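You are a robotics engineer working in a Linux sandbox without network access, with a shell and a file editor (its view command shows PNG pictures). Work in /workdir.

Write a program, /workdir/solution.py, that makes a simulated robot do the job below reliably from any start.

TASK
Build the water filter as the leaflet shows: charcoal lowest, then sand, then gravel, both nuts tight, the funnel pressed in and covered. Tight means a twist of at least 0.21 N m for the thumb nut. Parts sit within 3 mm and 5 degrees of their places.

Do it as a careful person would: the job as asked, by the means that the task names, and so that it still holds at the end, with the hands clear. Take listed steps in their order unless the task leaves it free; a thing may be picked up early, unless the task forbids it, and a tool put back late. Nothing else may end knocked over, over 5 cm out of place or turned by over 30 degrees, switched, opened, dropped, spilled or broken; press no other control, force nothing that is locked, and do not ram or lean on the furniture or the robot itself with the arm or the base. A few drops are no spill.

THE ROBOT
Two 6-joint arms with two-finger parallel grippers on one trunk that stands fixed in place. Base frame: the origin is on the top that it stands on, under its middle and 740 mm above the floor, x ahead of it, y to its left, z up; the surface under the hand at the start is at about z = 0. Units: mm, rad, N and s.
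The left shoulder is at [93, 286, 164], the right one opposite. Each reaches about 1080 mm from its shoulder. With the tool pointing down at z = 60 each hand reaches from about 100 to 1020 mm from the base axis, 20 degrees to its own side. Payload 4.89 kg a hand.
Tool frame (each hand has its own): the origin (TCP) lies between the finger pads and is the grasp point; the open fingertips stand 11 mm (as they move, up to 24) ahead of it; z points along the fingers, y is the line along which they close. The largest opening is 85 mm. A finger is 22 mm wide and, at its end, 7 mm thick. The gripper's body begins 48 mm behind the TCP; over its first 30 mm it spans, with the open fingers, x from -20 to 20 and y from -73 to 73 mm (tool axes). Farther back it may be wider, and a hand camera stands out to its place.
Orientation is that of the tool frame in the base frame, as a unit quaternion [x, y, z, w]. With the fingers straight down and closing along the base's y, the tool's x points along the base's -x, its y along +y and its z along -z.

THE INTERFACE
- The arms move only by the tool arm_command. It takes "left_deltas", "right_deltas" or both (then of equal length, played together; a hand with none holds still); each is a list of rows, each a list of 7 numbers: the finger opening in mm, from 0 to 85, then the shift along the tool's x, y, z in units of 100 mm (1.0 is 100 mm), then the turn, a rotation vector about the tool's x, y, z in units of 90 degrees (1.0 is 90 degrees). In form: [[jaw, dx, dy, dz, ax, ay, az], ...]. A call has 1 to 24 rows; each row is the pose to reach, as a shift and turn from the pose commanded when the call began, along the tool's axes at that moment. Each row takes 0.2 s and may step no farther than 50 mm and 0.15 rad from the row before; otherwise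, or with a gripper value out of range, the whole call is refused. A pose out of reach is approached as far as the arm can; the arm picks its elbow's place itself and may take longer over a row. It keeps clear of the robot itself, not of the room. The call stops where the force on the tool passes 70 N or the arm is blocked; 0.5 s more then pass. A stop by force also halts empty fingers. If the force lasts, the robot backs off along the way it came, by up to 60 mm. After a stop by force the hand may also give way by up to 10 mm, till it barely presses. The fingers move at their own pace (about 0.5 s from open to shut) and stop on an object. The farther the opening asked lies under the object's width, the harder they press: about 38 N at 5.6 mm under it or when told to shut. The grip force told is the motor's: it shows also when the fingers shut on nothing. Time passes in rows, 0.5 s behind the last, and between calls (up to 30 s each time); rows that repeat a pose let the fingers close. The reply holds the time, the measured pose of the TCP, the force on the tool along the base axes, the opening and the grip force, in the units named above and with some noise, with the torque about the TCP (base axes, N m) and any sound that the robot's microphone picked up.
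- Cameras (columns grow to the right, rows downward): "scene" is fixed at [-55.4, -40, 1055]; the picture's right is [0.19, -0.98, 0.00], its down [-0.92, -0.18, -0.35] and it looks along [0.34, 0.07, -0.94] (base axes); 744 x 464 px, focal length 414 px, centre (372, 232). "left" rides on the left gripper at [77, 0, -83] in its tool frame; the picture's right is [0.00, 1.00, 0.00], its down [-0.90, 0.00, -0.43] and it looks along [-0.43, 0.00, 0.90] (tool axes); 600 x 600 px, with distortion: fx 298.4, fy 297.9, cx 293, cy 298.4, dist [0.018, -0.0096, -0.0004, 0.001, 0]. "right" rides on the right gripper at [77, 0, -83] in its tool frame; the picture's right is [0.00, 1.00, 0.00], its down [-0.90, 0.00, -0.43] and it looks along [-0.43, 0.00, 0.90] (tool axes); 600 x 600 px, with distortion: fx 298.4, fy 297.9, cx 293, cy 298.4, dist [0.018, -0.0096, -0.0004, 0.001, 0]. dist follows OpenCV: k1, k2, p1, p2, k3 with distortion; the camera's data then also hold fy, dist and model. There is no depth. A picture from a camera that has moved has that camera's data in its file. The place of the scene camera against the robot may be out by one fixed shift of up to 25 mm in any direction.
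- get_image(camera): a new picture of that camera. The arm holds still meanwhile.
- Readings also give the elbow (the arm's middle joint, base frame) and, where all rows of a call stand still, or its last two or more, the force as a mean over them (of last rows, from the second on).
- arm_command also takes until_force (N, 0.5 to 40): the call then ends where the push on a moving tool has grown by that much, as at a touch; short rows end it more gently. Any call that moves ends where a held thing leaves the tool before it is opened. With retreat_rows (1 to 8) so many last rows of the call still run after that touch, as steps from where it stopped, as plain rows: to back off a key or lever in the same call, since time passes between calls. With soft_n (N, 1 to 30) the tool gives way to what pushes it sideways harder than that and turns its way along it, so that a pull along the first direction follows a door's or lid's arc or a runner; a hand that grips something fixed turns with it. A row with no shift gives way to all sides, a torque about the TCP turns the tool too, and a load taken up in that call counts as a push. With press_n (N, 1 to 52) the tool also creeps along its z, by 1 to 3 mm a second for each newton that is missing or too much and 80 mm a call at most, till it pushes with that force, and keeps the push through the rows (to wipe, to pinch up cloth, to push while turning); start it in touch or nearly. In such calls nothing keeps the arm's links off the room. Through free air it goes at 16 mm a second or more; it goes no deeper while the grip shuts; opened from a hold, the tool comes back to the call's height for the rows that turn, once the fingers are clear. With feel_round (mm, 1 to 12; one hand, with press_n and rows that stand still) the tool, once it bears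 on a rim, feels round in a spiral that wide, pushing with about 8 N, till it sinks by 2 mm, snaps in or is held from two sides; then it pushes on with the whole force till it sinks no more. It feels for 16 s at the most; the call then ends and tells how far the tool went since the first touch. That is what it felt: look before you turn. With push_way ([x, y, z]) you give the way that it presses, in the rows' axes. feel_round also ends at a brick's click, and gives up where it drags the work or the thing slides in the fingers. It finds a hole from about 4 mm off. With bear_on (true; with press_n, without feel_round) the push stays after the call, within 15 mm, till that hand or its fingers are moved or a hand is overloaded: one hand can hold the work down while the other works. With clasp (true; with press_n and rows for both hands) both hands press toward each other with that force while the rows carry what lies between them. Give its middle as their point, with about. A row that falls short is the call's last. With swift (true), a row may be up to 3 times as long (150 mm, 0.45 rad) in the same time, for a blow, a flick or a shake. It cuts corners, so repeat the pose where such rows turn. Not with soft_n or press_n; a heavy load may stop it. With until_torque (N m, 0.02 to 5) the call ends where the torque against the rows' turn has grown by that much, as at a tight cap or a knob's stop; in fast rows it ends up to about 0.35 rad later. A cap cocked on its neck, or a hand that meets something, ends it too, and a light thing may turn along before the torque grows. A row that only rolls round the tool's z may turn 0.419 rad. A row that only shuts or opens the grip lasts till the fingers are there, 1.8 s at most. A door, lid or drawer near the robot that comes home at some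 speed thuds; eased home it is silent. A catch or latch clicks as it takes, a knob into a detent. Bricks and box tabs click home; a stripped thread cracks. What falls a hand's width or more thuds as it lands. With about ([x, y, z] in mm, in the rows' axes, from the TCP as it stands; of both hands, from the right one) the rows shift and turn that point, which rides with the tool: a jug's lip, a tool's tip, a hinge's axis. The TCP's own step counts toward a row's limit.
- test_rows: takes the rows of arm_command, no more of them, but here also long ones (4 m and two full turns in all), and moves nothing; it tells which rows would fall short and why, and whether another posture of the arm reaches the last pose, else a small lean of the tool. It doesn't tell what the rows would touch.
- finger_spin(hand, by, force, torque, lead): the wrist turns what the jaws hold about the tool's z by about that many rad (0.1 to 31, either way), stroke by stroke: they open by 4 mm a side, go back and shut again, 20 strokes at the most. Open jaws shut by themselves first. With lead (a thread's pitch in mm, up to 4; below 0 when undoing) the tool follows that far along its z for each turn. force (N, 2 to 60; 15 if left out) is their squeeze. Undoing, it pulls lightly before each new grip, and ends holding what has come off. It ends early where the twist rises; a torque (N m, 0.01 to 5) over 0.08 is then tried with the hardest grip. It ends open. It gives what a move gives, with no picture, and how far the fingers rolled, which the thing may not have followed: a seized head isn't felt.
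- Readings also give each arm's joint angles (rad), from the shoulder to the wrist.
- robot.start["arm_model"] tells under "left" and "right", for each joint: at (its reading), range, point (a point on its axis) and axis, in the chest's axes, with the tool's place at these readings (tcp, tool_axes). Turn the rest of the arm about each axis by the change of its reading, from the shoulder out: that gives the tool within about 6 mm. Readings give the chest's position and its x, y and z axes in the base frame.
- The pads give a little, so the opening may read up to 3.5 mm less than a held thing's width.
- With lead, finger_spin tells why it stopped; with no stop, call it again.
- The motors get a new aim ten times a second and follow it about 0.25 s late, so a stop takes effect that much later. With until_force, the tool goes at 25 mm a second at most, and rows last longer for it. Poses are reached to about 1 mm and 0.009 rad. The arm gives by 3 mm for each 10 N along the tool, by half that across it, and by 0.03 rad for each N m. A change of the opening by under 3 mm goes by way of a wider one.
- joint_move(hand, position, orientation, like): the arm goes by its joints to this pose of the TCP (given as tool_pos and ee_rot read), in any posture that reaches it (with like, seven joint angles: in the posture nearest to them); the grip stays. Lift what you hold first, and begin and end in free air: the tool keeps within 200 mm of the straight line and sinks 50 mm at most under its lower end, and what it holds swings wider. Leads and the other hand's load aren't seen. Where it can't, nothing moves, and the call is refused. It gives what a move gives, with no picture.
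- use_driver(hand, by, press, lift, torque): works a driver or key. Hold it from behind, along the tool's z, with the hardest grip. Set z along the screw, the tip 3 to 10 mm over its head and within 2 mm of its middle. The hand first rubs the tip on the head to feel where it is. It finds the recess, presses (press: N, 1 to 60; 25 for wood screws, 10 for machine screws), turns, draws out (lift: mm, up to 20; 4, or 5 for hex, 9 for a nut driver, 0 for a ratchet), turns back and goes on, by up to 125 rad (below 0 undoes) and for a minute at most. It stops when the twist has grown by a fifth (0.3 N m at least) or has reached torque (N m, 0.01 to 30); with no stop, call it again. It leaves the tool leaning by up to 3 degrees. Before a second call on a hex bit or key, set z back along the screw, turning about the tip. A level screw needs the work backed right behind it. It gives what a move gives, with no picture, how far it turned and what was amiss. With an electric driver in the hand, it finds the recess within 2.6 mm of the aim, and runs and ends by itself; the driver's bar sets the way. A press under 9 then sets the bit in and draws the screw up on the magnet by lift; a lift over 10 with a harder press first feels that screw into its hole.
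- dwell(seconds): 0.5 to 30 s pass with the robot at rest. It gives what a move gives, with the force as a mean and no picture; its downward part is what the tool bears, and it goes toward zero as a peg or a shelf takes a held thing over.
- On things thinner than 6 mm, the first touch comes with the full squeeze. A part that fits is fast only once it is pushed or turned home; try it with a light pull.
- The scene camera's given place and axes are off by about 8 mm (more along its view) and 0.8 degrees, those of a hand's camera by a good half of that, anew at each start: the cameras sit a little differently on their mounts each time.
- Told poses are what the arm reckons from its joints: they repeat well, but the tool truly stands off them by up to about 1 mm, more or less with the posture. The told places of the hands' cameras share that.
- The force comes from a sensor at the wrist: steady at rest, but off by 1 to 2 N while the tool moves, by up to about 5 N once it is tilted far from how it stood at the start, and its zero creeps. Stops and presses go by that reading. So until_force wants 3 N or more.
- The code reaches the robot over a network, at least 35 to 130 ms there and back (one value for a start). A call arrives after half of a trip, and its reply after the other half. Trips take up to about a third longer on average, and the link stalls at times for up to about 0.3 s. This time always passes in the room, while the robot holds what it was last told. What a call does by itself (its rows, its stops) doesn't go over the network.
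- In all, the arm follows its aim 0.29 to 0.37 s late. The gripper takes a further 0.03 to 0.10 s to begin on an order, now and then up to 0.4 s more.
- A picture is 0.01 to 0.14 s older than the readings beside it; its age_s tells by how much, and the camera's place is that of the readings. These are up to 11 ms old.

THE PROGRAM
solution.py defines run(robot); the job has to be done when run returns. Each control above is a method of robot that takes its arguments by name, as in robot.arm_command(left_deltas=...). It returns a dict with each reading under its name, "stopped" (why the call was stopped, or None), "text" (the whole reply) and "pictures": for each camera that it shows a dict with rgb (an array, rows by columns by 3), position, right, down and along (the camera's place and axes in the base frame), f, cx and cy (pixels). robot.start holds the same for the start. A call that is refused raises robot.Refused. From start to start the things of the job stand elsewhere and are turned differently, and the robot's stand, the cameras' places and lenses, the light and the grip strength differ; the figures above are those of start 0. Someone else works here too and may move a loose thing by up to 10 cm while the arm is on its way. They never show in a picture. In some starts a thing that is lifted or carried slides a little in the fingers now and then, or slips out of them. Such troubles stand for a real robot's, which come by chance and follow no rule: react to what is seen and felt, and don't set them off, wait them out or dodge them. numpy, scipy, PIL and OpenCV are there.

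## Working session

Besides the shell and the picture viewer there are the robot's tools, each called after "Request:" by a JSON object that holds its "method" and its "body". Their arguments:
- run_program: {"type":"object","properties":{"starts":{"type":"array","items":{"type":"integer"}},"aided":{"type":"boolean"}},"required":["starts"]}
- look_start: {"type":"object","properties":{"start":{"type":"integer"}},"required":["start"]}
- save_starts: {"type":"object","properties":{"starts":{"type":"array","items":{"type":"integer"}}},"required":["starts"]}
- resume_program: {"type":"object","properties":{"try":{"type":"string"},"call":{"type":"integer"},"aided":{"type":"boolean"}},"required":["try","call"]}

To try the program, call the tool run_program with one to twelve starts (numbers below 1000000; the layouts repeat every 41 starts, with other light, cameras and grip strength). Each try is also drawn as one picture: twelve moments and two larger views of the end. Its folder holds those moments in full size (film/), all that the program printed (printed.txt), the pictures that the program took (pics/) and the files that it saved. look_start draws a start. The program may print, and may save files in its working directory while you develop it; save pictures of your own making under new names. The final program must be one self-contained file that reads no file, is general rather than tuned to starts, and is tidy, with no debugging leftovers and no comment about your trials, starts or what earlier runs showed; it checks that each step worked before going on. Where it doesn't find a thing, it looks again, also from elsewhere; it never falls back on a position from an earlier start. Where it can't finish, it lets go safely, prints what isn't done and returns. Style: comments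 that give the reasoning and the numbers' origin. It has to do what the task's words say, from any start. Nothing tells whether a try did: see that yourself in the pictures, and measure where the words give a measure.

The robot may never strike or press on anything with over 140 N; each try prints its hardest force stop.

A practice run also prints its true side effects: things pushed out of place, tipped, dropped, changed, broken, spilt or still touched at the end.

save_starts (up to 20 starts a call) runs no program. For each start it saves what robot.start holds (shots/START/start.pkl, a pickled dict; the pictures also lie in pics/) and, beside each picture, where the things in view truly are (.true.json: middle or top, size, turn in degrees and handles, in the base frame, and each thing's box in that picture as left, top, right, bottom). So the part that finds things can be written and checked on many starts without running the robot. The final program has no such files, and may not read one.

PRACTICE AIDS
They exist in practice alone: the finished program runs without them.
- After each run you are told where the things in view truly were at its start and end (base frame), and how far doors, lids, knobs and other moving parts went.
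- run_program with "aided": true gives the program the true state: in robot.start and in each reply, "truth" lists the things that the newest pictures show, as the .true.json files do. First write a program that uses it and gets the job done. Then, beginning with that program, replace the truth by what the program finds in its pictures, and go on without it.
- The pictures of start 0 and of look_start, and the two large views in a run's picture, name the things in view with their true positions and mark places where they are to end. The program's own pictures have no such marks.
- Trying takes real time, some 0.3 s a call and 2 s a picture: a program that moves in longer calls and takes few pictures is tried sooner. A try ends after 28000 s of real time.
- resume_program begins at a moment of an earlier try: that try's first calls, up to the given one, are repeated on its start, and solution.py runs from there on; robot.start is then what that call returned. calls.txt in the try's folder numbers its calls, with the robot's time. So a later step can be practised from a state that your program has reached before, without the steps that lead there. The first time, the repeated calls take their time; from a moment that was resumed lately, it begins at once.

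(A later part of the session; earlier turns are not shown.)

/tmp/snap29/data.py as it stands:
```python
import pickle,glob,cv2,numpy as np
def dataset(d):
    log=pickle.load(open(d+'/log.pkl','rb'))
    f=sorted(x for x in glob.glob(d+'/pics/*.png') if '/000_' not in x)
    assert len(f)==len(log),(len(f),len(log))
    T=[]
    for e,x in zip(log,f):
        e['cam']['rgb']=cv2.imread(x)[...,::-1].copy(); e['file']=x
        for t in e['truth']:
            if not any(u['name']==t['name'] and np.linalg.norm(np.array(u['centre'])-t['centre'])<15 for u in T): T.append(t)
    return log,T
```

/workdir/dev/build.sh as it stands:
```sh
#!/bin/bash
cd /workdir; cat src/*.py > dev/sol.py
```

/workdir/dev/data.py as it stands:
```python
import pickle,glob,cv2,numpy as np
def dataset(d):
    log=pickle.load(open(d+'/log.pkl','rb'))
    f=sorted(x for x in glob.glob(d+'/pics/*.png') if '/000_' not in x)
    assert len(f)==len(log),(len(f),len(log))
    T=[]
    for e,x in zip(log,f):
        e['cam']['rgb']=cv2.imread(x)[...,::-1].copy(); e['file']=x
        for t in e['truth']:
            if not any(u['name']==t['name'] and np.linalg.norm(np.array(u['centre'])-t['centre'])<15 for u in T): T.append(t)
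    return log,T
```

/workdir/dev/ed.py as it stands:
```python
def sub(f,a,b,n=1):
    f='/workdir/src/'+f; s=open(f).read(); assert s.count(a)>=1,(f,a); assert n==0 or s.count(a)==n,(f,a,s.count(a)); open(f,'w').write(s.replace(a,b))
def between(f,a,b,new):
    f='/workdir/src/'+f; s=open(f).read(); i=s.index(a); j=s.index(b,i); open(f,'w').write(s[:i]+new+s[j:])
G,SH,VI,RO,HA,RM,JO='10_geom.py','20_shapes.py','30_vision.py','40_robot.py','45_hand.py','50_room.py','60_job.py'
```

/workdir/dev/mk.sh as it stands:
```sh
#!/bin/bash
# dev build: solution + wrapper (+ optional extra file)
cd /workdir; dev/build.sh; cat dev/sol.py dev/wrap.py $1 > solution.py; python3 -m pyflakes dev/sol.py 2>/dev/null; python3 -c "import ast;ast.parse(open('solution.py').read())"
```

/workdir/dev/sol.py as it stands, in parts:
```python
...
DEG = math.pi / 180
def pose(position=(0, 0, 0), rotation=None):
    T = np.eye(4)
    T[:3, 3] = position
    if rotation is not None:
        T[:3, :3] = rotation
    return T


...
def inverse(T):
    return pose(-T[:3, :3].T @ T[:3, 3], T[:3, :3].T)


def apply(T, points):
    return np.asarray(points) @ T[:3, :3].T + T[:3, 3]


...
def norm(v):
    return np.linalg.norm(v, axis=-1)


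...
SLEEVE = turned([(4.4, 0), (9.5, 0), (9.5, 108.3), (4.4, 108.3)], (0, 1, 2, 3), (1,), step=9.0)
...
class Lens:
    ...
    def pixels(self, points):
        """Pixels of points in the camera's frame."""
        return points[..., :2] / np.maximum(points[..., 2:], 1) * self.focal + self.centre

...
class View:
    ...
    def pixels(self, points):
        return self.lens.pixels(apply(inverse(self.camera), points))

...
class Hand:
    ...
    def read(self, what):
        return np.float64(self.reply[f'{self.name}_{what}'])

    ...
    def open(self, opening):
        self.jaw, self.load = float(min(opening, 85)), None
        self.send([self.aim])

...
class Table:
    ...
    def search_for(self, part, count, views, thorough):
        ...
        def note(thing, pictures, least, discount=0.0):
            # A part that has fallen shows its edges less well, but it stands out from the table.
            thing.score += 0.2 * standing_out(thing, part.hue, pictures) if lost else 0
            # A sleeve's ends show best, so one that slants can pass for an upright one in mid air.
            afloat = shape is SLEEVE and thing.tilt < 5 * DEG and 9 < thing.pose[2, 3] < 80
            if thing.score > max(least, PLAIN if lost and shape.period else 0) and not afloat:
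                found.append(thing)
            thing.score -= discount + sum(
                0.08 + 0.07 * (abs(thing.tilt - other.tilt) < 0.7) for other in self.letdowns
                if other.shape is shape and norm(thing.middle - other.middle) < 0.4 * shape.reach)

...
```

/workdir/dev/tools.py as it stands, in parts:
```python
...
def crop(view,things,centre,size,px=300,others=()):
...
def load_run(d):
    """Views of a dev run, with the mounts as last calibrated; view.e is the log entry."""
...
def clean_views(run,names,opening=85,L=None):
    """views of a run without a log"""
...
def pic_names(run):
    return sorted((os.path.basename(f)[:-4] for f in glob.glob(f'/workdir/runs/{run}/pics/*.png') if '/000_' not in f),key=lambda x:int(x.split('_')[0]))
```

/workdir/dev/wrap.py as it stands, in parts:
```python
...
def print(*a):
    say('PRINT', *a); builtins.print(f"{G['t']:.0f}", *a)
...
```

View /workdir/view/a.png

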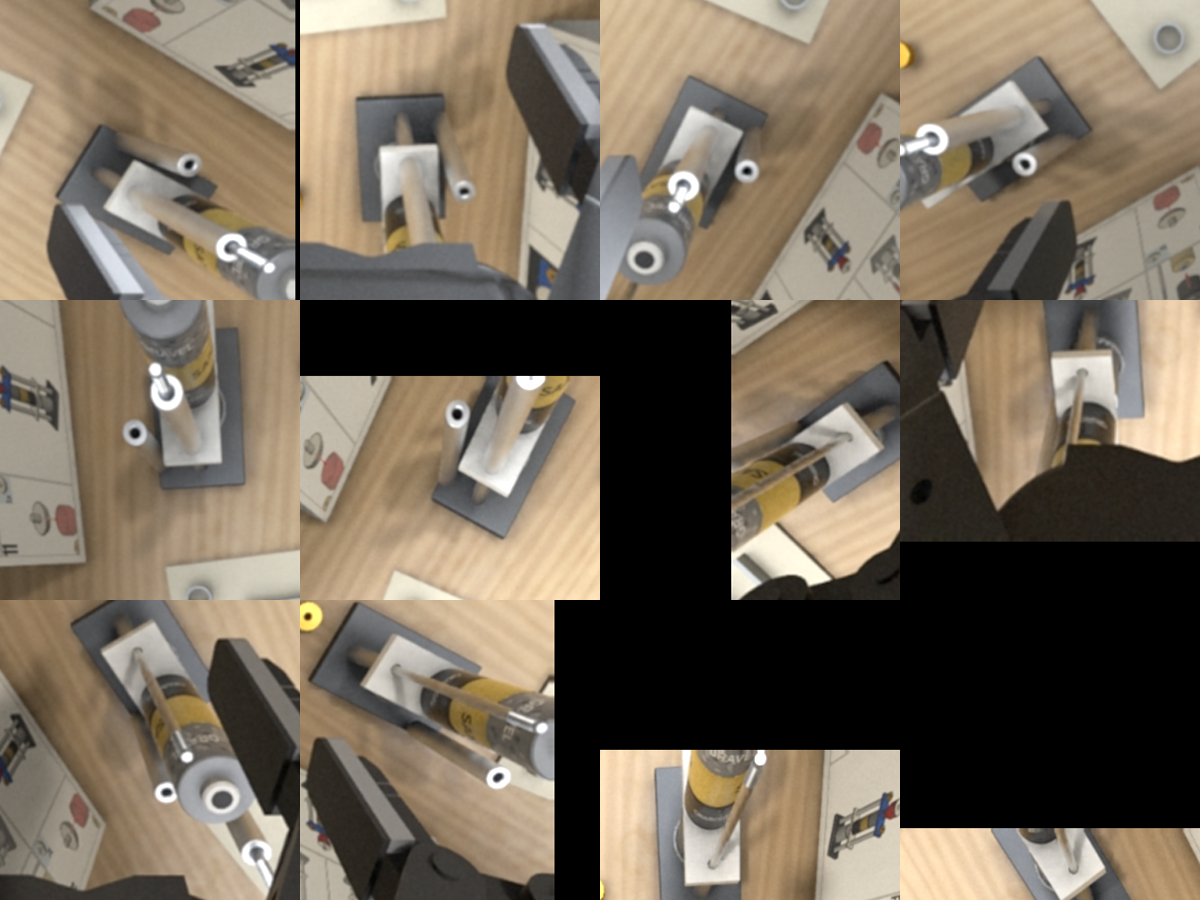

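```bash
cd /workdir/dev; export OMP_NUM_THREADS=1; cat > e78.py <<'EOF'
from ed import *
sub(RM, """            afloat = shape is SLEEVE and thing.tilt < 5 * DEG and 9 < thing.pose[2, 3] < 80
""", """            # Between the table and the spout plate, only the stand's 12 mm sole can bear it.
            ground = 15 if norm((thing.middle - self.stand.middle)[:2]) < 90 else 9
            afloat = shape is SLEEVE and thing.tilt < 5 * DEG and ground < thing.pose[2, 3] < 80
""")
EOF
PYTHONPATH=/workdir/dev python3 e78.py; cd ..; dev/build.sh; cd dev
cat > t68.py <<'EOF'
from tools import *
for run,i in (('021_start16',62),('021_start16',75)):
    log,V=load_run(run)
    S=[V[k] for k in range(i,i+12)]
    e=S[0].e
    print(run, e['seated'], list(e['loose']), [log[k]['tag'] for k in (i-2,i-1,i,i+11,i+12,i+13)])
    seen=set()
    for v in S:
        for t in v.e['truth']:
            if 'sleeve' in t['name'] or 'spacer' in t['name']:
                key=(t['name'],tuple(np.round(t['centre']).tolist()))
                if key not in seen:
                    seen.add(key); print('  ',key,t['tilt'])
EOF
(ONLY="86" timeout 500 python3 t9.py 019_start9 2>&1 | tail -n 3) > /tmp/a.txt &
python3 t68.py; wait; cat /tmp/a.txt; cat ../runs/021_start16/printed.txt | cut -c1-150
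```

```text
021_start16 ['cup', 'spout plate', 'charcoal', 'sand', 'gravel'] ['top plate', 'funnel', 'first nut', 'second nut', 'second sleeve', 'lid'] ['insert:first sleeve', 'inspect:first sleeve', 'survey:first sleeve', 'survey:first sleeve', 'grasp:first sleeve', 'survey:first sleeve']
   ('spacer sleeve', (135.0, 152.0, 142.0)) 0
   ('spacer sleeve', (418.0, 419.0, 59.0)) 0
021_start16 ['cup', 'spout plate', 'charcoal', 'sand', 'gravel'] ['top plate', 'funnel', 'first nut', 'second nut', 'second sleeve', 'lid'] ['survey:first sleeve', 'grasp:first sleeve', 'survey:first sleeve', 'survey:first sleeve', 'survey:first sleeve', 'survey:first sleeve']
   ('spacer sleeve', (135.0, 152.0, 142.0)) 0
   ('spacer sleeve', (418.0, 419.0, 59.0)) 0
      cands second sleeve [(0.78, [383.0, 81.0, 66.0], 0)]
  resurvey 86 ['second sleeve'] cpu 12 n 12
019_start9 sleeve 0.58 t0
217 spout plate: it left the fingers
719 first sleeve: it does not sit right
830 first sleeve: it is not where it was
909 first sleeve: no hand can grip it where it lies
1055 first sleeve: the fingers did not get hold of it
1195 first sleeve: the fingers did not get hold of it
1326 first sleeve: the hand met something on its way down
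1413 first sleeve: no hand can grip it where it lies
1548 first sleeve: it is not where it was
1626 first sleeve: no hand can grip it where it lies
1752 first sleeve: it is not where it was
1895 first sleeve: the fingers did not get hold of it
2029 first sleeve: the fingers did not get hold of it
2044 Not done: first sleeve, second sleeve, top plate, first nut, second nut, funnel, lid
```

```bash
cd /workdir; dev/mk.sh; cat dev/allsmoke.sh; cd dev; export OMP_NUM_THREADS=1; time ./allsmoke.sh 3 17 2>&1 | tail -n 12 | cut -c1-200
```

```text
#!/bin/bash
# allsmoke.sh layouts...: condensed smoke results
cd /workdir/dev; printf '%s\n' "$@" | xargs -P2 -I{} sh -c 'python3 smoke.py {} > /tmp/smoke_{}.txt 2>&1'
for s in "$@"; do echo "== $s: $(grep -a -E 'grip |set_down|PRINT|rror' /tmp/smoke_$s.txt | awk '/ grip /&&!/PRINT/{ if ($9!=0 || $12>10 || $14>4 || $16<12) printf "[%s w%s l%s tl%s r%s p%s] ",substr($3,1,1),$5,$9,$12,$14,$16; next} /set_down/{printf "SET(%s) ",$2;next} {$1="";$2=""; printf "%s; ",$0}')"; done
== 3: [r w54 l0 tl7 r2.8 p0] SET(set_down:spout) [l w20 l15 tl15 r4.9 p26] [l w32 l15 tl19 r0.6 p21.3]   The filter is built.; 
== 17: [r w24 l0 tl12 r0.0 p26] [r w52 l15 tl15 r0.0 p0] SET(set_down:charcoal) [l w20 l15 tl15 r1.2 p26] [l w20 l15 tl15 r5.3 p26] [r w59 l30 tl30 r0.3 p15.1]   The filter is built.; 
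real	1m19.041s
user	2m6.147s
sys	0m2.741s
```

```bash
cd /workdir; dev/build.sh; cp dev/sol.py solution.py; rm -rf src_031; cp -r src src_031; python3 -c "import ast;ast.parse(open('solution.py').read())"; wc solution.py; head -40 solution.py
```

```text
  2070  13405 105161 solution.py
"""Builds the water filter: cup, spout plate, charcoal, sand, gravel, two sleeves, top plate, two
nuts, funnel and lid, in the leaflet's order.

The hand cameras survey the table, and models of the parts are fitted to the edges in the pictures.
Each part is then gripped, seen in the hand together with the stand, lowered by touch and checked
by a further picture. After any mishap the table is surveyed again and the part is taken from
where it then lies.
"""
import copy
import itertools
import math
from collections import Counter
from dataclasses import dataclass
from functools import cached_property, lru_cache

import cv2
import numpy as np
from scipy import ndimage
from scipy.optimize import least_squares
from scipy.spatial.transform import Rotation

# ---------------------------------------------------------------------------------------------
# Poses are 4 x 4 matrices; lengths are in mm and angles in rad.
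# ---------------------------------------------------------------------------------------------

UP, FLAT = np.array([(0.0, 0.0, 1.0), (1.0, 1.0, 0.0)])
DEG = math.pi / 180


def pose(position=(0, 0, 0), rotation=None):
    T = np.eye(4)
    T[:3, 3] = position
    if rotation is not None:
        T[:3, :3] = rotation
    return T


def shift(x, y, z):
    return pose((x, y, z))
```

Request:
{"method": "run_program", "body": {"starts": [40,83,86,87,88,89,90,91,92,93,94,95]}}

```text
start 40: the program ran to its end; ended at 1339 s after 528 calls; force stops 0; side effects: none; picture: runs/031_start40/film.png
truly, at the start (base frame, mm): filter stand middle [353.0, 27.0, 111.0], turned 59.0 degrees; steel cup middle [196.0, -156.0, 26.0], turned 146.0 degrees; spacer sleeve middle [400.0, 319.0, 59.0], turned -88.0 degrees; spacer sleeve middle [402.0, 269.0, 59.0], turned -88.0 degrees; spout plate middle [129.0, 44.0, 12.0], turned -88.0 degrees; top plate middle [249.0, 353.0, 13.0], turned 173.0 degrees; charcoal cartridge middle [287.0, -301.0, 22.0], turned 56.0 degrees; sand cartridge middle [297.0, -133.0, 22.0], turned -95.0 degrees; gravel cartridge middle [381.0, -189.0, 22.0], turned 74.0 degrees; funnel lid middle [429.0, -299.0, 14.0], turned 51.0 degrees; thumb nut middle [214.0, -46.0, 8.0], turned 48.0 degrees; thumb nut middle [124.0, -220.0, 8.0], turned 21.0 degrees; funnel middle [272.0, 249.0, 31.0], turned -58.0 degrees; leaflet middle [567.0, -11.0, 133.0], turned -90.0 degrees; parts holder middle [317.0, 246.0, 14.0], turned -88.0 degrees; red fuse middle [347.0, -390.0, 23.0], turned -90.0 degrees
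truly, at the end (base frame, mm): filter stand middle [351.0, 28.0, 111.0], turned 59.0 degrees; steel cup middle [351.0, 28.0, 38.0], turned 131.0 degrees; spacer sleeve middle [323.0, -20.0, 142.0], turned 156.0 degrees; spacer sleeve middle [380.0, 77.0, 142.0], turned -145.0 degrees; spout plate middle [351.0, 29.0, 83.0], turned -121.0 degrees; top plate middle [351.0, 29.0, 206.0], turned 59.0 degrees; charcoal cartridge middle [351.0, 29.0, 109.0], turned 41.0 degrees; sand cartridge middle [350.0, 29.0, 145.0], turned -94.0 degrees; gravel cartridge middle [350.0, 29.0, 181.0], turned 103.0 degrees; funnel lid middle [351.0, 28.0, 264.0], turned 96.0 degrees; thumb nut middle [380.0, 76.0, 212.0], turned 20.0 degrees; thumb nut middle [323.0, -20.0, 212.0], turned 37.0 degrees; funnel middle [351.0, 29.0, 232.0], turned -101.0 degrees
second sleeve: it left the fingers
The filter is built.

start 83: the program ran to its end; ended at 2098 s after 947 calls; force stops 0; side effects: none; picture: runs/031_start83/film.png
truly, at the start (base frame, mm): filter stand middle [345.0, 20.0, 111.0], turned -90.0 degrees; steel cup middle [260.0, -111.0, 26.0], turned -87.0 degrees; spacer sleeve middle [379.0, 341.0, 59.0], turned -80.0 degrees; spacer sleeve middle [388.0, 291.0, 59.0], turned -80.0 degrees; spout plate middle [114.0, 133.0, 12.0], turned -1.0 degrees; top plate middle [200.0, 345.0, 13.0], turned 18.0 degrees; charcoal cartridge middle [370.0, -129.0, 22.0], turned 120.0 degrees; sand cartridge middle [218.0, 33.0, 22.0], turned 100.0 degrees; gravel cartridge middle [167.0, -56.0, 22.0], turned 68.0 degrees; funnel lid middle [129.0, -153.0, 14.0], turned 106.0 degrees; thumb nut middle [441.0, -103.0, 8.0], turned 108.0 degrees; thumb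 nut middle [473.0, -3.0, 8.0], turned 50.0 degrees; funnel middle [239.0, 253.0, 31.0], turned 23.0 degrees; leaflet middle [614.0, 21.0, 133.0], turned -92.0 degrees; red fuse middle [397.0, -390.0, 23.0], turned -90.0 degrees
truly, at the end (base frame, mm): filter stand middle [344.0, 20.0, 111.0], turned -90.0 degrees; steel cup middle [344.0, 20.0, 38.0], turned -75.0 degrees; spacer sleeve middle [344.0, 77.0, 142.0], turned 159.0 degrees; spacer sleeve middle [344.0, -35.0, 142.0], turned -173.0 degrees; spout plate middle [344.0, 20.0, 83.0], turned -90.0 degrees; top plate middle [344.0, 21.0, 206.0], turned -90.0 degrees; charcoal cartridge middle [344.0, 21.0, 109.0], turned 135.0 degrees; sand cartridge middle [345.0, 21.0, 145.0], turned 84.0 degrees; gravel cartridge middle [345.0, 21.0, 181.0], turned 53.0 degrees; funnel lid middle [344.0, 21.0, 264.0], turned 135.0 degrees; thumb nut middle [345.0, -36.0, 212.0], turned 94.0 degrees; thumb nut middle [344.0, 76.0, 212.0], turned 58.0 degrees; funnel middle [344.0, 21.0, 232.0], turned 63.0 degrees
top plate: it does not come free
top plate: it does not come free
top plate: it does not come free
top plate: it does not come free
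top plate: it left the fingers
top plate: it does not come free
first nut: it left the fingers
The filter is built.

start 86: the program ran to its end; ended at 1057 s after 421 calls; force stops 0; side effects: none; picture: runs/031_start86/film.png
truly, at the start (base frame, mm): filter stand middle [278.0, 22.0, 111.0], turned -90.0 degrees; steel cup middle [118.0, -41.0, 26.0], turned 160.0 degrees; spacer sleeve middle [352.0, 323.0, 59.0], turned -98.0 degrees; spacer sleeve middle [345.0, 274.0, 59.0], turned -98.0 degrees; spout plate middle [175.0, 301.0, 20.0], turned 60.0 degrees; top plate middle [256.0, 247.0, 27.0], turned -77.0 degrees; charcoal cartridge middle [496.0, -295.0, 22.0], turned 80.0 degrees; sand cartridge middle [383.0, -34.0, 22.0], turned -50.0 degrees; gravel cartridge middle [376.0, -142.0, 22.0], turned -66.0 degrees; funnel lid middle [180.0, -168.0, 14.0], turned 119.0 degrees; thumb nut middle [389.0, -233.0, 8.0], turned 53.0 degrees; thumb nut middle [110.0, -214.0, 8.0], turned -179.0 degrees; funnel middle [521.0, 352.0, 26.0], turned 175.0 degrees; leaflet middle [566.0, 20.0, 133.0], turned -90.0 degrees; red fuse middle [347.0, -390.0, 23.0], turned -90.0 degrees; blue fuse middle [347.0, -426.0, 23.0], turned -90.0 degrees
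truly, at the end (base frame, mm): filter stand middle [277.0, 22.0, 111.0], turned -89.0 degrees; steel cup middle [277.0, 22.0, 38.0], turned 161.0 degrees; spacer sleeve middle [277.0, 79.0, 142.0], turned -97.0 degrees; spacer sleeve middle [278.0, -33.0, 142.0], turned -142.0 degrees; spout plate middle [277.0, 22.0, 83.0], turned -90.0 degrees; top plate middle [277.0, 23.0, 206.0], turned -89.0 degrees; charcoal cartridge middle [277.0, 22.0, 109.0], turned 125.0 degrees; sand cartridge middle [277.0, 22.0, 145.0], turned -34.0 degrees; gravel cartridge middle [276.0, 22.0, 181.0], turned -50.0 degrees; funnel lid middle [277.0, 23.0, 264.0], turned 135.0 degrees; thumb nut middle [278.0, -34.0, 212.0], turned 42.0 degrees; thumb nut middle [277.0, 78.0, 212.0], turned -175.0 degrees; funnel middle [277.0, 23.0, 232.0], turned 115.0 degrees
The filter is built.

start 87: the program ran to its end; ended at 1366 s after 581 calls; force stops 0; side effects: none; picture: runs/031_start87/film.png
truly, at the start (base frame, mm): filter stand middle [288.0, 10.0, 111.0], turned 85.0 degrees; steel cup middle [277.0, -167.0, 26.0], turned 64.0 degrees; spacer sleeve middle [432.0, 317.0, 59.0], turned -93.0 degrees; spacer sleeve middle [430.0, 267.0, 59.0], turned -93.0 degrees; spout plate middle [252.0, 299.0, 20.0], turned -35.0 degrees; top plate middle [449.0, 45.0, 10.0], turned -88.0 degrees; charcoal cartridge middle [454.0, -192.0, 22.0], turned -151.0 degrees; sand cartridge middle [162.0, -14.0, 22.0], turned -152.0 degrees; gravel cartridge middle [117.0, -154.0, 22.0], turned -126.0 degrees; funnel lid middle [335.0, -261.0, 14.0], turned 73.0 degrees; thumb nut middle [437.0, -295.0, 8.0], turned -30.0 degrees; thumb nut middle [402.0, -84.0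, 8.0], turned 145.0 degrees; funnel middle [552.0, 312.0, 26.0], turned 129.0 degrees; parts holder middle [344.0, 251.0, 14.0], turned -93.0 degrees; leaflet middle [611.0, 35.0, 133.0], turned -88.0 degrees; red fuse middle [397.0, -390.0, 23.0], turned -90.0 degrees
truly, at the end (base frame, mm): filter stand middle [289.0, 11.0, 111.0], turned 85.0 degrees; steel cup middle [287.0, 11.0, 38.0], turned 74.0 degrees; spout plate middle [288.0, 11.0, 83.0], turned 85.0 degrees; top plate middle [288.0, 11.0, 206.0], turned -95.0 degrees; charcoal cartridge middle [287.0, 11.0, 109.0], turned -116.0 degrees; sand cartridge middle [286.0, 11.0, 145.0], turned -172.0 degrees; gravel cartridge middle [287.0, 11.0, 181.0], turned -130.0 degrees; funnel lid middle [288.0, 10.0, 264.0], turned 83.0 degrees; thumb nut middle [284.0, -45.0, 212.0], turned -170.0 degrees; thumb nut middle [293.0, 67.0, 212.0], turned 138.0 degrees; funnel middle [288.0, 11.0, 232.0], turned 124.0 degrees
charcoal: the fingers did not get hold of it
The filter is built.

start 88: the program ran to its end; ended at 1492 s after 600 calls; force stops 0; side effects: none; picture: runs/031_start88/film.png
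truly, at the start (base frame, mm): filter stand middle [320.0, 19.0, 111.0], turned 90.0 degrees; steel cup middle [156.0, -6.0, 26.0], turned 161.0 degrees; spacer sleeve middle [325.0, 333.0, 59.0], turned -90.0 degrees; spacer sleeve middle [325.0, 283.0, 59.0], turned -90.0 degrees; spout plate middle [148.0, 141.0, 12.0], turned 45.0 degrees; top plate middle [245.0, 264.0, 27.0], turned -90.0 degrees; charcoal cartridge middle [294.0, -201.0, 22.0], turned -5.0 degrees; sand cartridge middle [162.0, -134.0, 22.0], turned -63.0 degrees; gravel cartridge middle [269.0, -313.0, 22.0], turned -8.0 degrees; funnel lid middle [69.0, -223.0, 14.0], turned -61.0 degrees; thumb nut middle [409.0, -15.0, 8.0], turned 32.0 degrees; thumb nut middle [346.0, -302.0, 8.0], turned -5.0 degrees; funnel middle [421.0, 346.0, 26.0], turned 163.0 degrees; leaflet middle [549.0, -15.0, 133.0], turned -91.0 degrees; red fuse middle [347.0, -390.0, 23.0], turned -90.0 degrees
truly, at the end (base frame, mm): filter stand middle [320.0, 18.0, 111.0], turned 89.0 degrees; steel cup middle [321.0, 19.0, 38.0], turned 146.0 degrees; spacer sleeve middle [321.0, 74.0, 142.0], turned 157.0 degrees; spacer sleeve middle [320.0, -38.0, 142.0], turned -106.0 degrees; spout plate middle [320.0, 18.0, 83.0], turned 89.0 degrees; top plate middle [321.0, 18.0, 206.0], turned -90.0 degrees; charcoal cartridge middle [320.0, 17.0, 109.0], turned 24.0 degrees; sand cartridge middle [320.0, 17.0, 145.0], turned -64.0 degrees; gravel cartridge middle [321.0, 18.0, 181.0], turned 6.0 degrees; funnel lid middle [321.0, 18.0, 264.0], turned -32.0 degrees; thumb nut middle [321.0, 74.0, 212.0], turned -90.0 degrees; thumb nut middle [320.0, -38.0, 212.0], turned 13.0 degrees; funnel middle [321.0, 18.0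, 232.0], turned 100.0 degrees
spout plate: it left the fingers
spout plate: it left the fingers
The filter is built.

start 89: the program ran to its end; ended at 1265 s after 509 calls; force stops 0; side effects: none; picture: runs/031_start89/film.png
truly, at the start (base frame, mm): filter stand middle [347.0, -144.0, 111.0], turned -77.0 degrees; steel cup middle [100.0, -80.0, 26.0], turned -6.0 degrees; spacer sleeve middle [316.0, 260.0, 59.0], turned -102.0 degrees; spacer sleeve middle [306.0, 211.0, 59.0], turned -102.0 degrees; spout plate middle [81.0, 182.0, 12.0], turned 90.0 degrees; top plate middle [224.0, 208.0, 27.0], turned -102.0 degrees; charcoal cartridge middle [262.0, -339.0, 22.0], turned -63.0 degrees; gravel cartridge middle [77.0, -286.0, 22.0], turned 27.0 degrees; funnel lid middle [376.0, -290.0, 14.0], turned -72.0 degrees; thumb nut middle [422.0, -398.0, 8.0], turned -177.0 degrees; funnel middle [368.0, -6.0, 26.0], turned -83.0 degrees; leaflet middle [552.0, -70.0, 133.0], turned -87.0 degrees; red fuse middle [347.0, -440.0, 23.0], turned -90.0 degrees; blue fuse middle [347.0, -476.0, 23.0], turned -90.0 degrees; yellow fuse middle [347.0, -512.0, 23.0], turned -90.0 degrees; finned charger middle [340.0, -573.0, 34.0], turned -90.0 degrees
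truly, at the end (base frame, mm): filter stand middle [346.0, -145.0, 111.0], turned -77.0 degrees; steel cup middle [345.0, -145.0, 38.0], turned -23.0 degrees; spacer sleeve middle [358.0, -199.0, 142.0], turned -83.0 degrees; spout plate middle [345.0, -144.0, 83.0], turned -77.0 degrees; top plate middle [345.0, -144.0, 206.0], turned -78.0 degrees; charcoal cartridge middle [345.0, -144.0, 109.0], turned -35.0 degrees; sand cartridge middle [345.0, -145.0, 145.0], turned 48.0 degrees; gravel cartridge middle [345.0, -145.0, 181.0], turned -155.0 degrees; funnel lid middle [346.0, -144.0, 264.0], turned -29.0 degrees; thumb nut middle [358.0, -199.0, 212.0], turned -178.0 degrees; thumb nut middle [333.0, -90.0, 212.0], turned 95.0 degrees; funnel middle [345.0, -144.0, 232.0], turned -70.0 degrees
The filter is built.

start 90: the program ran to its end; ended at 1088 s after 414 calls; force stops 0; side effects: none; picture: runs/031_start90/film.png
truly, at the start (base frame, mm): filter stand middle [349.0, -13.0, 111.0], turned 136.0 degrees; steel cup middle [443.0, -190.0, 26.0], turned 14.0 degrees; spacer sleeve middle [388.0, 302.0, 59.0], turned -94.0 degrees; spacer sleeve middle [385.0, 252.0, 59.0], turned -94.0 degrees; spout plate middle [119.0, 139.0, 12.0], turned 33.0 degrees; top plate middle [320.0, 216.0, 27.0], turned 92.0 degrees; charcoal cartridge middle [241.0, -217.0, 22.0], turned 32.0 degrees; sand cartridge middle [200.0, 25.0, 22.0], turned -39.0 degrees; gravel cartridge middle [597.0, -300.0, 22.0], turned -44.0 degrees; funnel lid middle [425.0, -318.0, 14.0], turned 2.0 degrees; thumb nut middle [481.0, -83.0, 8.0], turned -57.0 degrees; thumb nut middle [263.0, -147.0, 8.0], turned 7.0 degrees; funnel middle [467.0,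 404.0, 26.0], turned -126.0 degrees; leaflet middle [614.0, -10.0, 133.0], turned -90.0 degrees; parts holder middle [299.0, 237.0, 14.0], turned -94.0 degrees; red fuse middle [397.0, -390.0, 23.0], turned -90.0 degrees
truly, at the end (base frame, mm): filter stand middle [348.0, -14.0, 111.0], turned 136.0 degrees; spacer sleeve middle [308.0, 25.0, 142.0], turned -171.0 degrees; spout plate middle [347.0, -14.0, 83.0], turned -44.0 degrees; top plate middle [347.0, -14.0, 206.0], turned 136.0 degrees; charcoal cartridge middle [347.0, -14.0, 109.0], turned 18.0 degrees; gravel cartridge middle [347.0, -14.0, 181.0], turned -13.0 degrees; funnel lid middle [347.0, -13.0, 264.0], turned 33.0 degrees; thumb nut middle [388.0, -53.0, 212.0], turned 147.0 degrees; thumb nut middle [308.0, 25.0, 212.0], turned -5.0 degrees; funnel middle [347.0, -14.0, 232.0], turned 174.0 degrees
The filter is built.

start 91: the program ran to its end; ended at 1339 s after 520 calls; force stops 0; side effects: none; picture: runs/031_start91/film.png
truly, at the start (base frame, mm): filter stand middle [344.0, 24.0, 111.0], turned -87.0 degrees; steel cup middle [242.0, -186.0, 26.0], turned 110.0 degrees; spacer sleeve middle [333.0, 356.0, 59.0], turned -83.0 degrees; spacer sleeve middle [339.0, 306.0, 59.0], turned -83.0 degrees; spout plate middle [543.0, 320.0, 12.0], turned 53.0 degrees; top plate middle [267.0, 379.0, 19.0], turned 90.0 degrees; charcoal cartridge middle [513.0, -288.0, 22.0], turned -143.0 degrees; sand cartridge middle [352.0, -193.0, 22.0], turned 122.0 degrees; gravel cartridge middle [297.0, -291.0, 22.0], turned 176.0 degrees; funnel lid middle [381.0, -277.0, 14.0], turned -87.0 degrees; thumb nut middle [213.0, -31.0, 8.0], turned -7.0 degrees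; thumb nut middle [339.0, -98.0, 8.0], turned -101.0 degrees; funnel middle [154.0, 261.0, 31.0], turned 62.0 degrees; leaflet middle [588.0, -16.0, 133.0], turned -88.0 degrees; red fuse middle [397.0, -390.0, 23.0], turned -90.0 degrees; blue fuse middle [397.0, -426.0, 23.0], turned -90.0 degrees
truly, at the end (base frame, mm): filter stand middle [342.0, 25.0, 111.0], turned -86.0 degrees; steel cup middle [341.0, 24.0, 38.0], turned 130.0 degrees; spacer sleeve middle [337.0, 80.0, 142.0], turned -94.0 degrees; spacer sleeve middle [346.0, -31.0, 142.0], turned 146.0 degrees; spout plate middle [342.0, 25.0, 83.0], turned 94.0 degrees; top plate middle [342.0, 24.0, 206.0], turned 94.0 degrees; charcoal cartridge middle [342.0, 25.0, 109.0], turned -123.0 degrees; sand cartridge middle [342.0, 25.0, 145.0], turned 156.0 degrees; gravel cartridge middle [341.0, 24.0, 181.0], turned -135.0 degrees; funnel lid middle [342.0, 24.0, 264.0], turned -37.0 degrees; thumb nut middle [338.0, 81.0, 212.0], turned -19.0 degrees; thumb nut middle [346.0, -31.0, 212.0], turned -125.0 degrees; funnel middle [342.0, 24.0, 232.0], turned 22.0 degrees
spout plate: it left the fingers
The filter is built.

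start 92: the program ran to its end; ended at 1210 s after 488 calls; force stops 0; side effects: none; picture: runs/031_start92/film.png
truly, at the start (base frame, mm): filter stand middle [390.0, 65.0, 111.0], turned -2.0 degrees; steel cup middle [405.0, -78.0, 26.0], turned 144.0 degrees; spacer sleeve middle [389.0, 367.0, 59.0], turned -112.0 degrees; spacer sleeve middle [370.0, 320.0, 59.0], turned -112.0 degrees; spout plate middle [231.0, 279.0, 17.0], turned 6.0 degrees; top plate middle [166.0, 99.0, 10.0], turned 35.0 degrees; charcoal cartridge middle [286.0, -164.0, 22.0], turned -69.0 degrees; sand cartridge middle [316.0, -75.0, 22.0], turned -28.0 degrees; gravel cartridge middle [159.0, -208.0, 22.0], turned 178.0 degrees; funnel lid middle [159.0, -56.0, 14.0], turned 55.0 degrees; thumb nut middle [509.0, -288.0, 8.0], turned 162.0 degrees; thumb nut middle [242.0, 80.0, 8.0], turned 177.0 degrees; funnel middle [327.0, 400.0, 31.0], turned 92.0 degrees; leaflet middle [610.0, 60.0, 133.0], turned -91.0 degrees; red fuse middle [397.0, -340.0, 23.0], turned -90.0 degrees; battery cell middle [317.0, -340.0, 38.0], turned -90.0 degrees
truly, at the end (base frame, mm): filter stand middle [390.0, 64.0, 111.0], turned -2.0 degrees; steel cup middle [391.0, 64.0, 38.0], turned 157.0 degrees; spacer sleeve middle [335.0, 66.0, 142.0], turned -156.0 degrees; spout plate middle [390.0, 64.0, 83.0], turned -2.0 degrees; top plate middle [391.0, 64.0, 206.0], turned -2.0 degrees; charcoal cartridge middle [391.0, 64.0, 109.0], turned -58.0 degrees; sand cartridge middle [391.0, 64.0, 145.0], turned -15.0 degrees; gravel cartridge middle [391.0, 64.0, 181.0], turned -138.0 degrees; funnel lid middle [391.0, 63.0, 264.0], turned 83.0 degrees; thumb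 nut middle [334.0, 66.0, 212.0], turned 178.0 degrees; thumb nut middle [446.0, 62.0, 212.0], turned -27.0 degrees; funnel middle [391.0, 64.0, 232.0], turned -180.0 degrees
top plate: it left the fingers
The filter is built.

start 93: the program ran to its end; ended at 1084 s after 430 calls; force stops 0; side effects: none; picture: runs/031_start93/film.png
truly, at the start (base frame, mm): filter stand middle [345.0, 20.0, 111.0], turned -90.0 degrees; steel cup middle [409.0, -177.0, 26.0], turned -47.0 degrees; spacer sleeve middle [420.0, 289.0, 59.0], turned -109.0 degrees; spacer sleeve middle [404.0, 242.0, 59.0], turned -109.0 degrees; spout plate middle [178.0, 185.0, 12.0], turned 19.0 degrees; top plate middle [330.0, 293.0, 25.0], turned -100.0 degrees; charcoal cartridge middle [248.0, -89.0, 22.0], turned -90.0 degrees; sand cartridge middle [400.0, -278.0, 22.0], turned -168.0 degrees; funnel lid middle [597.0, -246.0, 14.0], turned 84.0 degrees; thumb nut middle [321.0, -107.0, 8.0], turned 174.0 degrees; thumb nut middle [457.0, 46.0, 8.0], turned -138.0 degrees; funnel middle [220.0, 59.0, 26.0], turned 59.0 degrees; leaflet middle [610.0, 42.0, 133.0], turned -92.0 degrees; red fuse middle [397.0, -390.0, 23.0], turned -90.0 degrees; blue fuse middle [397.0, -426.0, 23.0], turned -90.0 degrees; yellow fuse middle [397.0, -462.0, 23.0], turned -90.0 degrees
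truly, at the end (base frame, mm): filter stand middle [345.0, 20.0, 111.0], turned -90.0 degrees; steel cup middle [345.0, 19.0, 38.0], turned -17.0 degrees; spacer sleeve middle [346.0, -36.0, 142.0], turned -108.0 degrees; spacer sleeve middle [346.0, 76.0, 142.0], turned -97.0 degrees; spout plate middle [345.0, 20.0, 83.0], turned -90.0 degrees; top plate middle [345.0, 20.0, 206.0], turned -90.0 degrees; charcoal cartridge middle [345.0, 19.0, 109.0], turned -90.0 degrees; sand cartridge middle [346.0, 20.0, 145.0], turned -123.0 degrees; gravel cartridge middle [345.0, 20.0, 181.0], turned -97.0 degrees; funnel lid middle [345.0, 20.0, 264.0], turned 128.0 degrees; thumb nut middle [345.0, 76.0, 212.0], turned 160.0 degrees; thumb nut middle [345.0, -36.0, 212.0], turned -128.0 degrees; funnel middle [345.0, 20.0, 232.0], turned 44.0 degrees
The filter is built.

start 94: the program ran to its end; ended at 1161 s after 443 calls; force stops 0; side effects: none; picture: runs/031_start94/film.png
truly, at the start (base frame, mm): filter stand middle [325.0, -151.0, 111.0], turned 17.0 degrees; steel cup middle [101.0, -217.0, 26.0], turned 121.0 degrees; spacer sleeve middle [422.0, 261.0, 59.0], turned -83.0 degrees; spacer sleeve middle [428.0, 211.0, 59.0], turned -83.0 degrees; spout plate middle [321.0, 258.0, 17.0], turned 3.0 degrees; top plate middle [406.0, 98.0, 19.0], turned -170.0 degrees; charcoal cartridge middle [137.0, -38.0, 22.0], turned 150.0 degrees; sand cartridge middle [391.0, -408.0, 22.0], turned 171.0 degrees; gravel cartridge middle [260.0, -319.0, 22.0], turned 3.0 degrees; funnel lid middle [179.0, -330.0, 14.0], turned -104.0 degrees; thumb nut middle [497.0, -453.0, 8.0], turned -94.0 degrees; thumb nut middle [320.0, -16.0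, 8.0], turned -111.0 degrees; funnel middle [232.0, 15.0, 26.0], turned -1.0 degrees; leaflet middle [606.0, -146.0, 133.0], turned -87.0 degrees; red fuse middle [397.0, -490.0, 23.0], turned -90.0 degrees; blue fuse middle [397.0, -526.0, 23.0], turned -90.0 degrees
truly, at the end (base frame, mm): filter stand middle [324.0, -152.0, 111.0], turned 18.0 degrees; steel cup middle [323.0, -151.0, 38.0], turned 168.0 degrees; spacer sleeve middle [378.0, -135.0, 142.0], turned -140.0 degrees; spacer sleeve middle [271.0, -169.0, 142.0], turned -109.0 degrees; spout plate middle [324.0, -152.0, 83.0], turned 18.0 degrees; top plate middle [324.0, -152.0, 206.0], turned -163.0 degrees; charcoal cartridge middle [324.0, -152.0, 109.0], turned -176.0 degrees; sand cartridge middle [323.0, -153.0, 145.0], turned -126.0 degrees; gravel cartridge middle [323.0, -152.0, 181.0], turned 21.0 degrees; funnel lid middle [323.0, -152.0, 264.0], turned 77.0 degrees; thumb nut middle [271.0, -168.0, 212.0], turned -76.0 degrees; thumb nut middle [378.0, -135.0, 212.0], turned -128.0 degrees; funnel middle [324.0, -152.0, 232.0], turned -14.0 degrees
The filter is built.

start 95: the program ran to its end; ended at 1311 s after 518 calls; force stops 0; side effects: none; picture: runs/031_start95/film.png
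truly, at the start (base frame, mm): filter stand middle [372.0, 14.0, 111.0], turned -21.0 degrees; steel cup middle [98.0, -245.0, 26.0], turned 21.0 degrees; spacer sleeve middle [368.0, 303.0, 59.0], turned -104.0 degrees; spacer sleeve middle [357.0, 255.0, 59.0], turned -104.0 degrees; spout plate middle [138.0, 258.0, 13.0], turned -101.0 degrees; top plate middle [307.0, 322.0, 21.0], turned 64.0 degrees; charcoal cartridge middle [310.0, -187.0, 22.0], turned 53.0 degrees; sand cartridge middle [421.0, -188.0, 22.0], turned -140.0 degrees; gravel cartridge middle [153.0, 38.0, 22.0], turned -97.0 degrees; funnel lid middle [224.0, -314.0, 14.0], turned 171.0 degrees; thumb nut middle [331.0, -93.0, 8.0], turned 96.0 degrees; thumb nut middle [414.0, -285.0, 8.0], turned 68.0 degrees; funnel middle [494.0, 323.0, 26.0], turned -175.0 degrees; leaflet middle [612.0, 29.0, 133.0], turned -89.0 degrees; red fuse middle [397.0, -390.0, 23.0], turned -90.0 degrees; parts holder middle [269.0, 256.0, 14.0], turned -104.0 degrees
truly, at the end (base frame, mm): filter stand middle [372.0, 13.0, 111.0], turned -20.0 degrees; spacer sleeve middle [320.0, 33.0, 142.0], turned -150.0 degrees; spout plate middle [372.0, 13.0, 83.0], turned 160.0 degrees; top plate middle [372.0, 13.0, 206.0], turned -20.0 degrees; funnel lid middle [372.0, 12.0, 264.0], turned -164.0 degrees; thumb nut middle [424.0, -6.0, 212.0], turned 61.0 degrees; thumb nut middle [319.0, 33.0, 212.0], turned 62.0 degrees; funnel middle [372.0, 13.0, 232.0], turned 150.0 degrees
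The filter is built.
```

```bash
cd /workdir; ls runs/031_start95 runs/031_start95/film; python3 -c "
from PIL import Image
im=Image.open('runs/031_start95/film.png'); print(im.size)"; tail -n 3 runs/031_start95/calls.txt; ls runs/031_start95/pics | tail -n 4
```

```text
runs/031_start95:
calls.txt
film
film.png
pics
printed.txt
solution.py

runs/031_start95/film:
00_0s.png
01_40s.png
02_80s.png
03_133s.png
04_192s.png
05_277s.png
06_403s.png
07_557s.png
08_768s.png
09_963s.png
10_1175s.png
11_1311s.png
(1280, 1000)
516 1300.3 s test_rows
517 1305.9 s arm_command
518 1310.5 s arm_command
561_left.json
561_left.png
568_left.json
568_left.png
```

View /workdir/runs/031_start95/film.png

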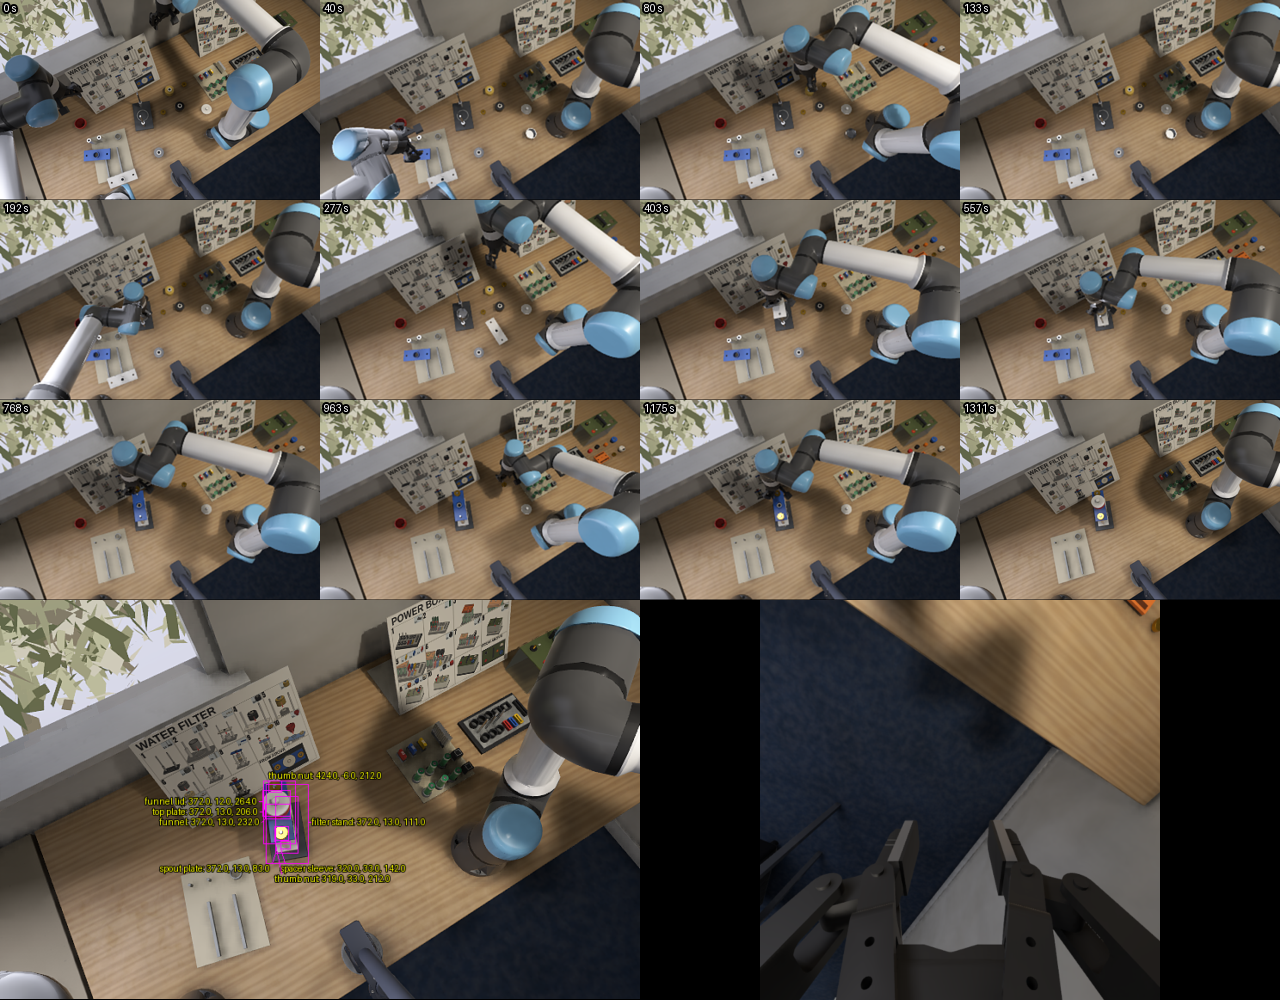

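```bash
cd /workdir/dev; grep -n "def clean_views" -A22 tools.py; grep -n "def pic_names" -A8 tools.py
```

```text
51:def clean_views(run,names,opening=85,L=None):
52-    """views of a run without a log"""
53-    d=f'/workdir/runs/{run}/pics/'; L={} if L is None else L; out=[]
54-    s0=pickle.load(open('/workdir/shots/0/start.pkl','rb'))
55-    for n in names:
56-        h=n.split('_')[1]; cam=json.load(open(d+n+'.json')); cam['rgb']=cv2.imread(d+n+'.png')[...,::-1].copy()
57-        if h not in L: L[h]=Lens(cam,camera_pose(cam)@inverse(lenses(0)[h].told))
58-        out.append(View(L[h],cam,opening))
59-    return out,L
60-def pic_names(run):
61-    return sorted((os.path.basename(f)[:-4] for f in glob.glob(f'/workdir/runs/{run}/pics/*.png') if '/000_' not in f),key=lambda x:int(x.split('_')[0]))
60:def pic_names(run):
61-    return sorted((os.path.basename(f)[:-4] for f in glob.glob(f'/workdir/runs/{run}/pics/*.png') if '/000_' not in f),key=lambda x:int(x.split('_')[0]))
```

```bash
cd /workdir/dev; cat > endsheet.py <<'EOF'
"""endsheet.py run:x:y ...: crops of the filter from the last hand pictures that show it from the side"""
from tools import *
from PIL import Image
rows=[]
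for a in sys.argv[1:]:
    run,x,y=a.split(':'); c=np.array((float(x),float(y),130.))
    names=pic_names(run); names=names[len(names)//2:]
    V,_=clean_views(run,names)
    k=len(V); cand=[]
    for i,v in enumerate(V):
        pts=np.array([c+(0,0,-110),c+(0,0,90)])
        p=v.pixels(pts); d=apply(inverse(v.camera),pts)[:,2]
        if (d>30).all() and (p>20).all() and (p[:,0]<580).all() and (p[:,1]<420).all():
            cand.append((i,norm(p[0]-p[1])))
    late=[q for q in cand if q[0]>k*0.45]
    late.sort(key=lambda q:-q[1])
    pick=sorted(q[0] for q in late[:4])
    ims=[crop(V[i],[],c,300,320) for i in pick]
    for im,i in zip(ims,pick): cv2.putText(im,run[4:]+' '+names[i],(4,14),0,0.5,(255,255,0),1)
    ims+= [np.zeros((320,320,3),np.uint8)]*(4-len(ims))
    rows.append(np.hstack(ims))
Image.fromarray(np.vstack(rows)).save('/workdir/view/a.png')
EOF
OMP_NUM_THREADS=1 python3 endsheet.py 031_start87:288:11 031_start89:345:-144 031_start90:347:-14 031_start92:391:64 031_start95:372:13
```

```text
(no output)
```

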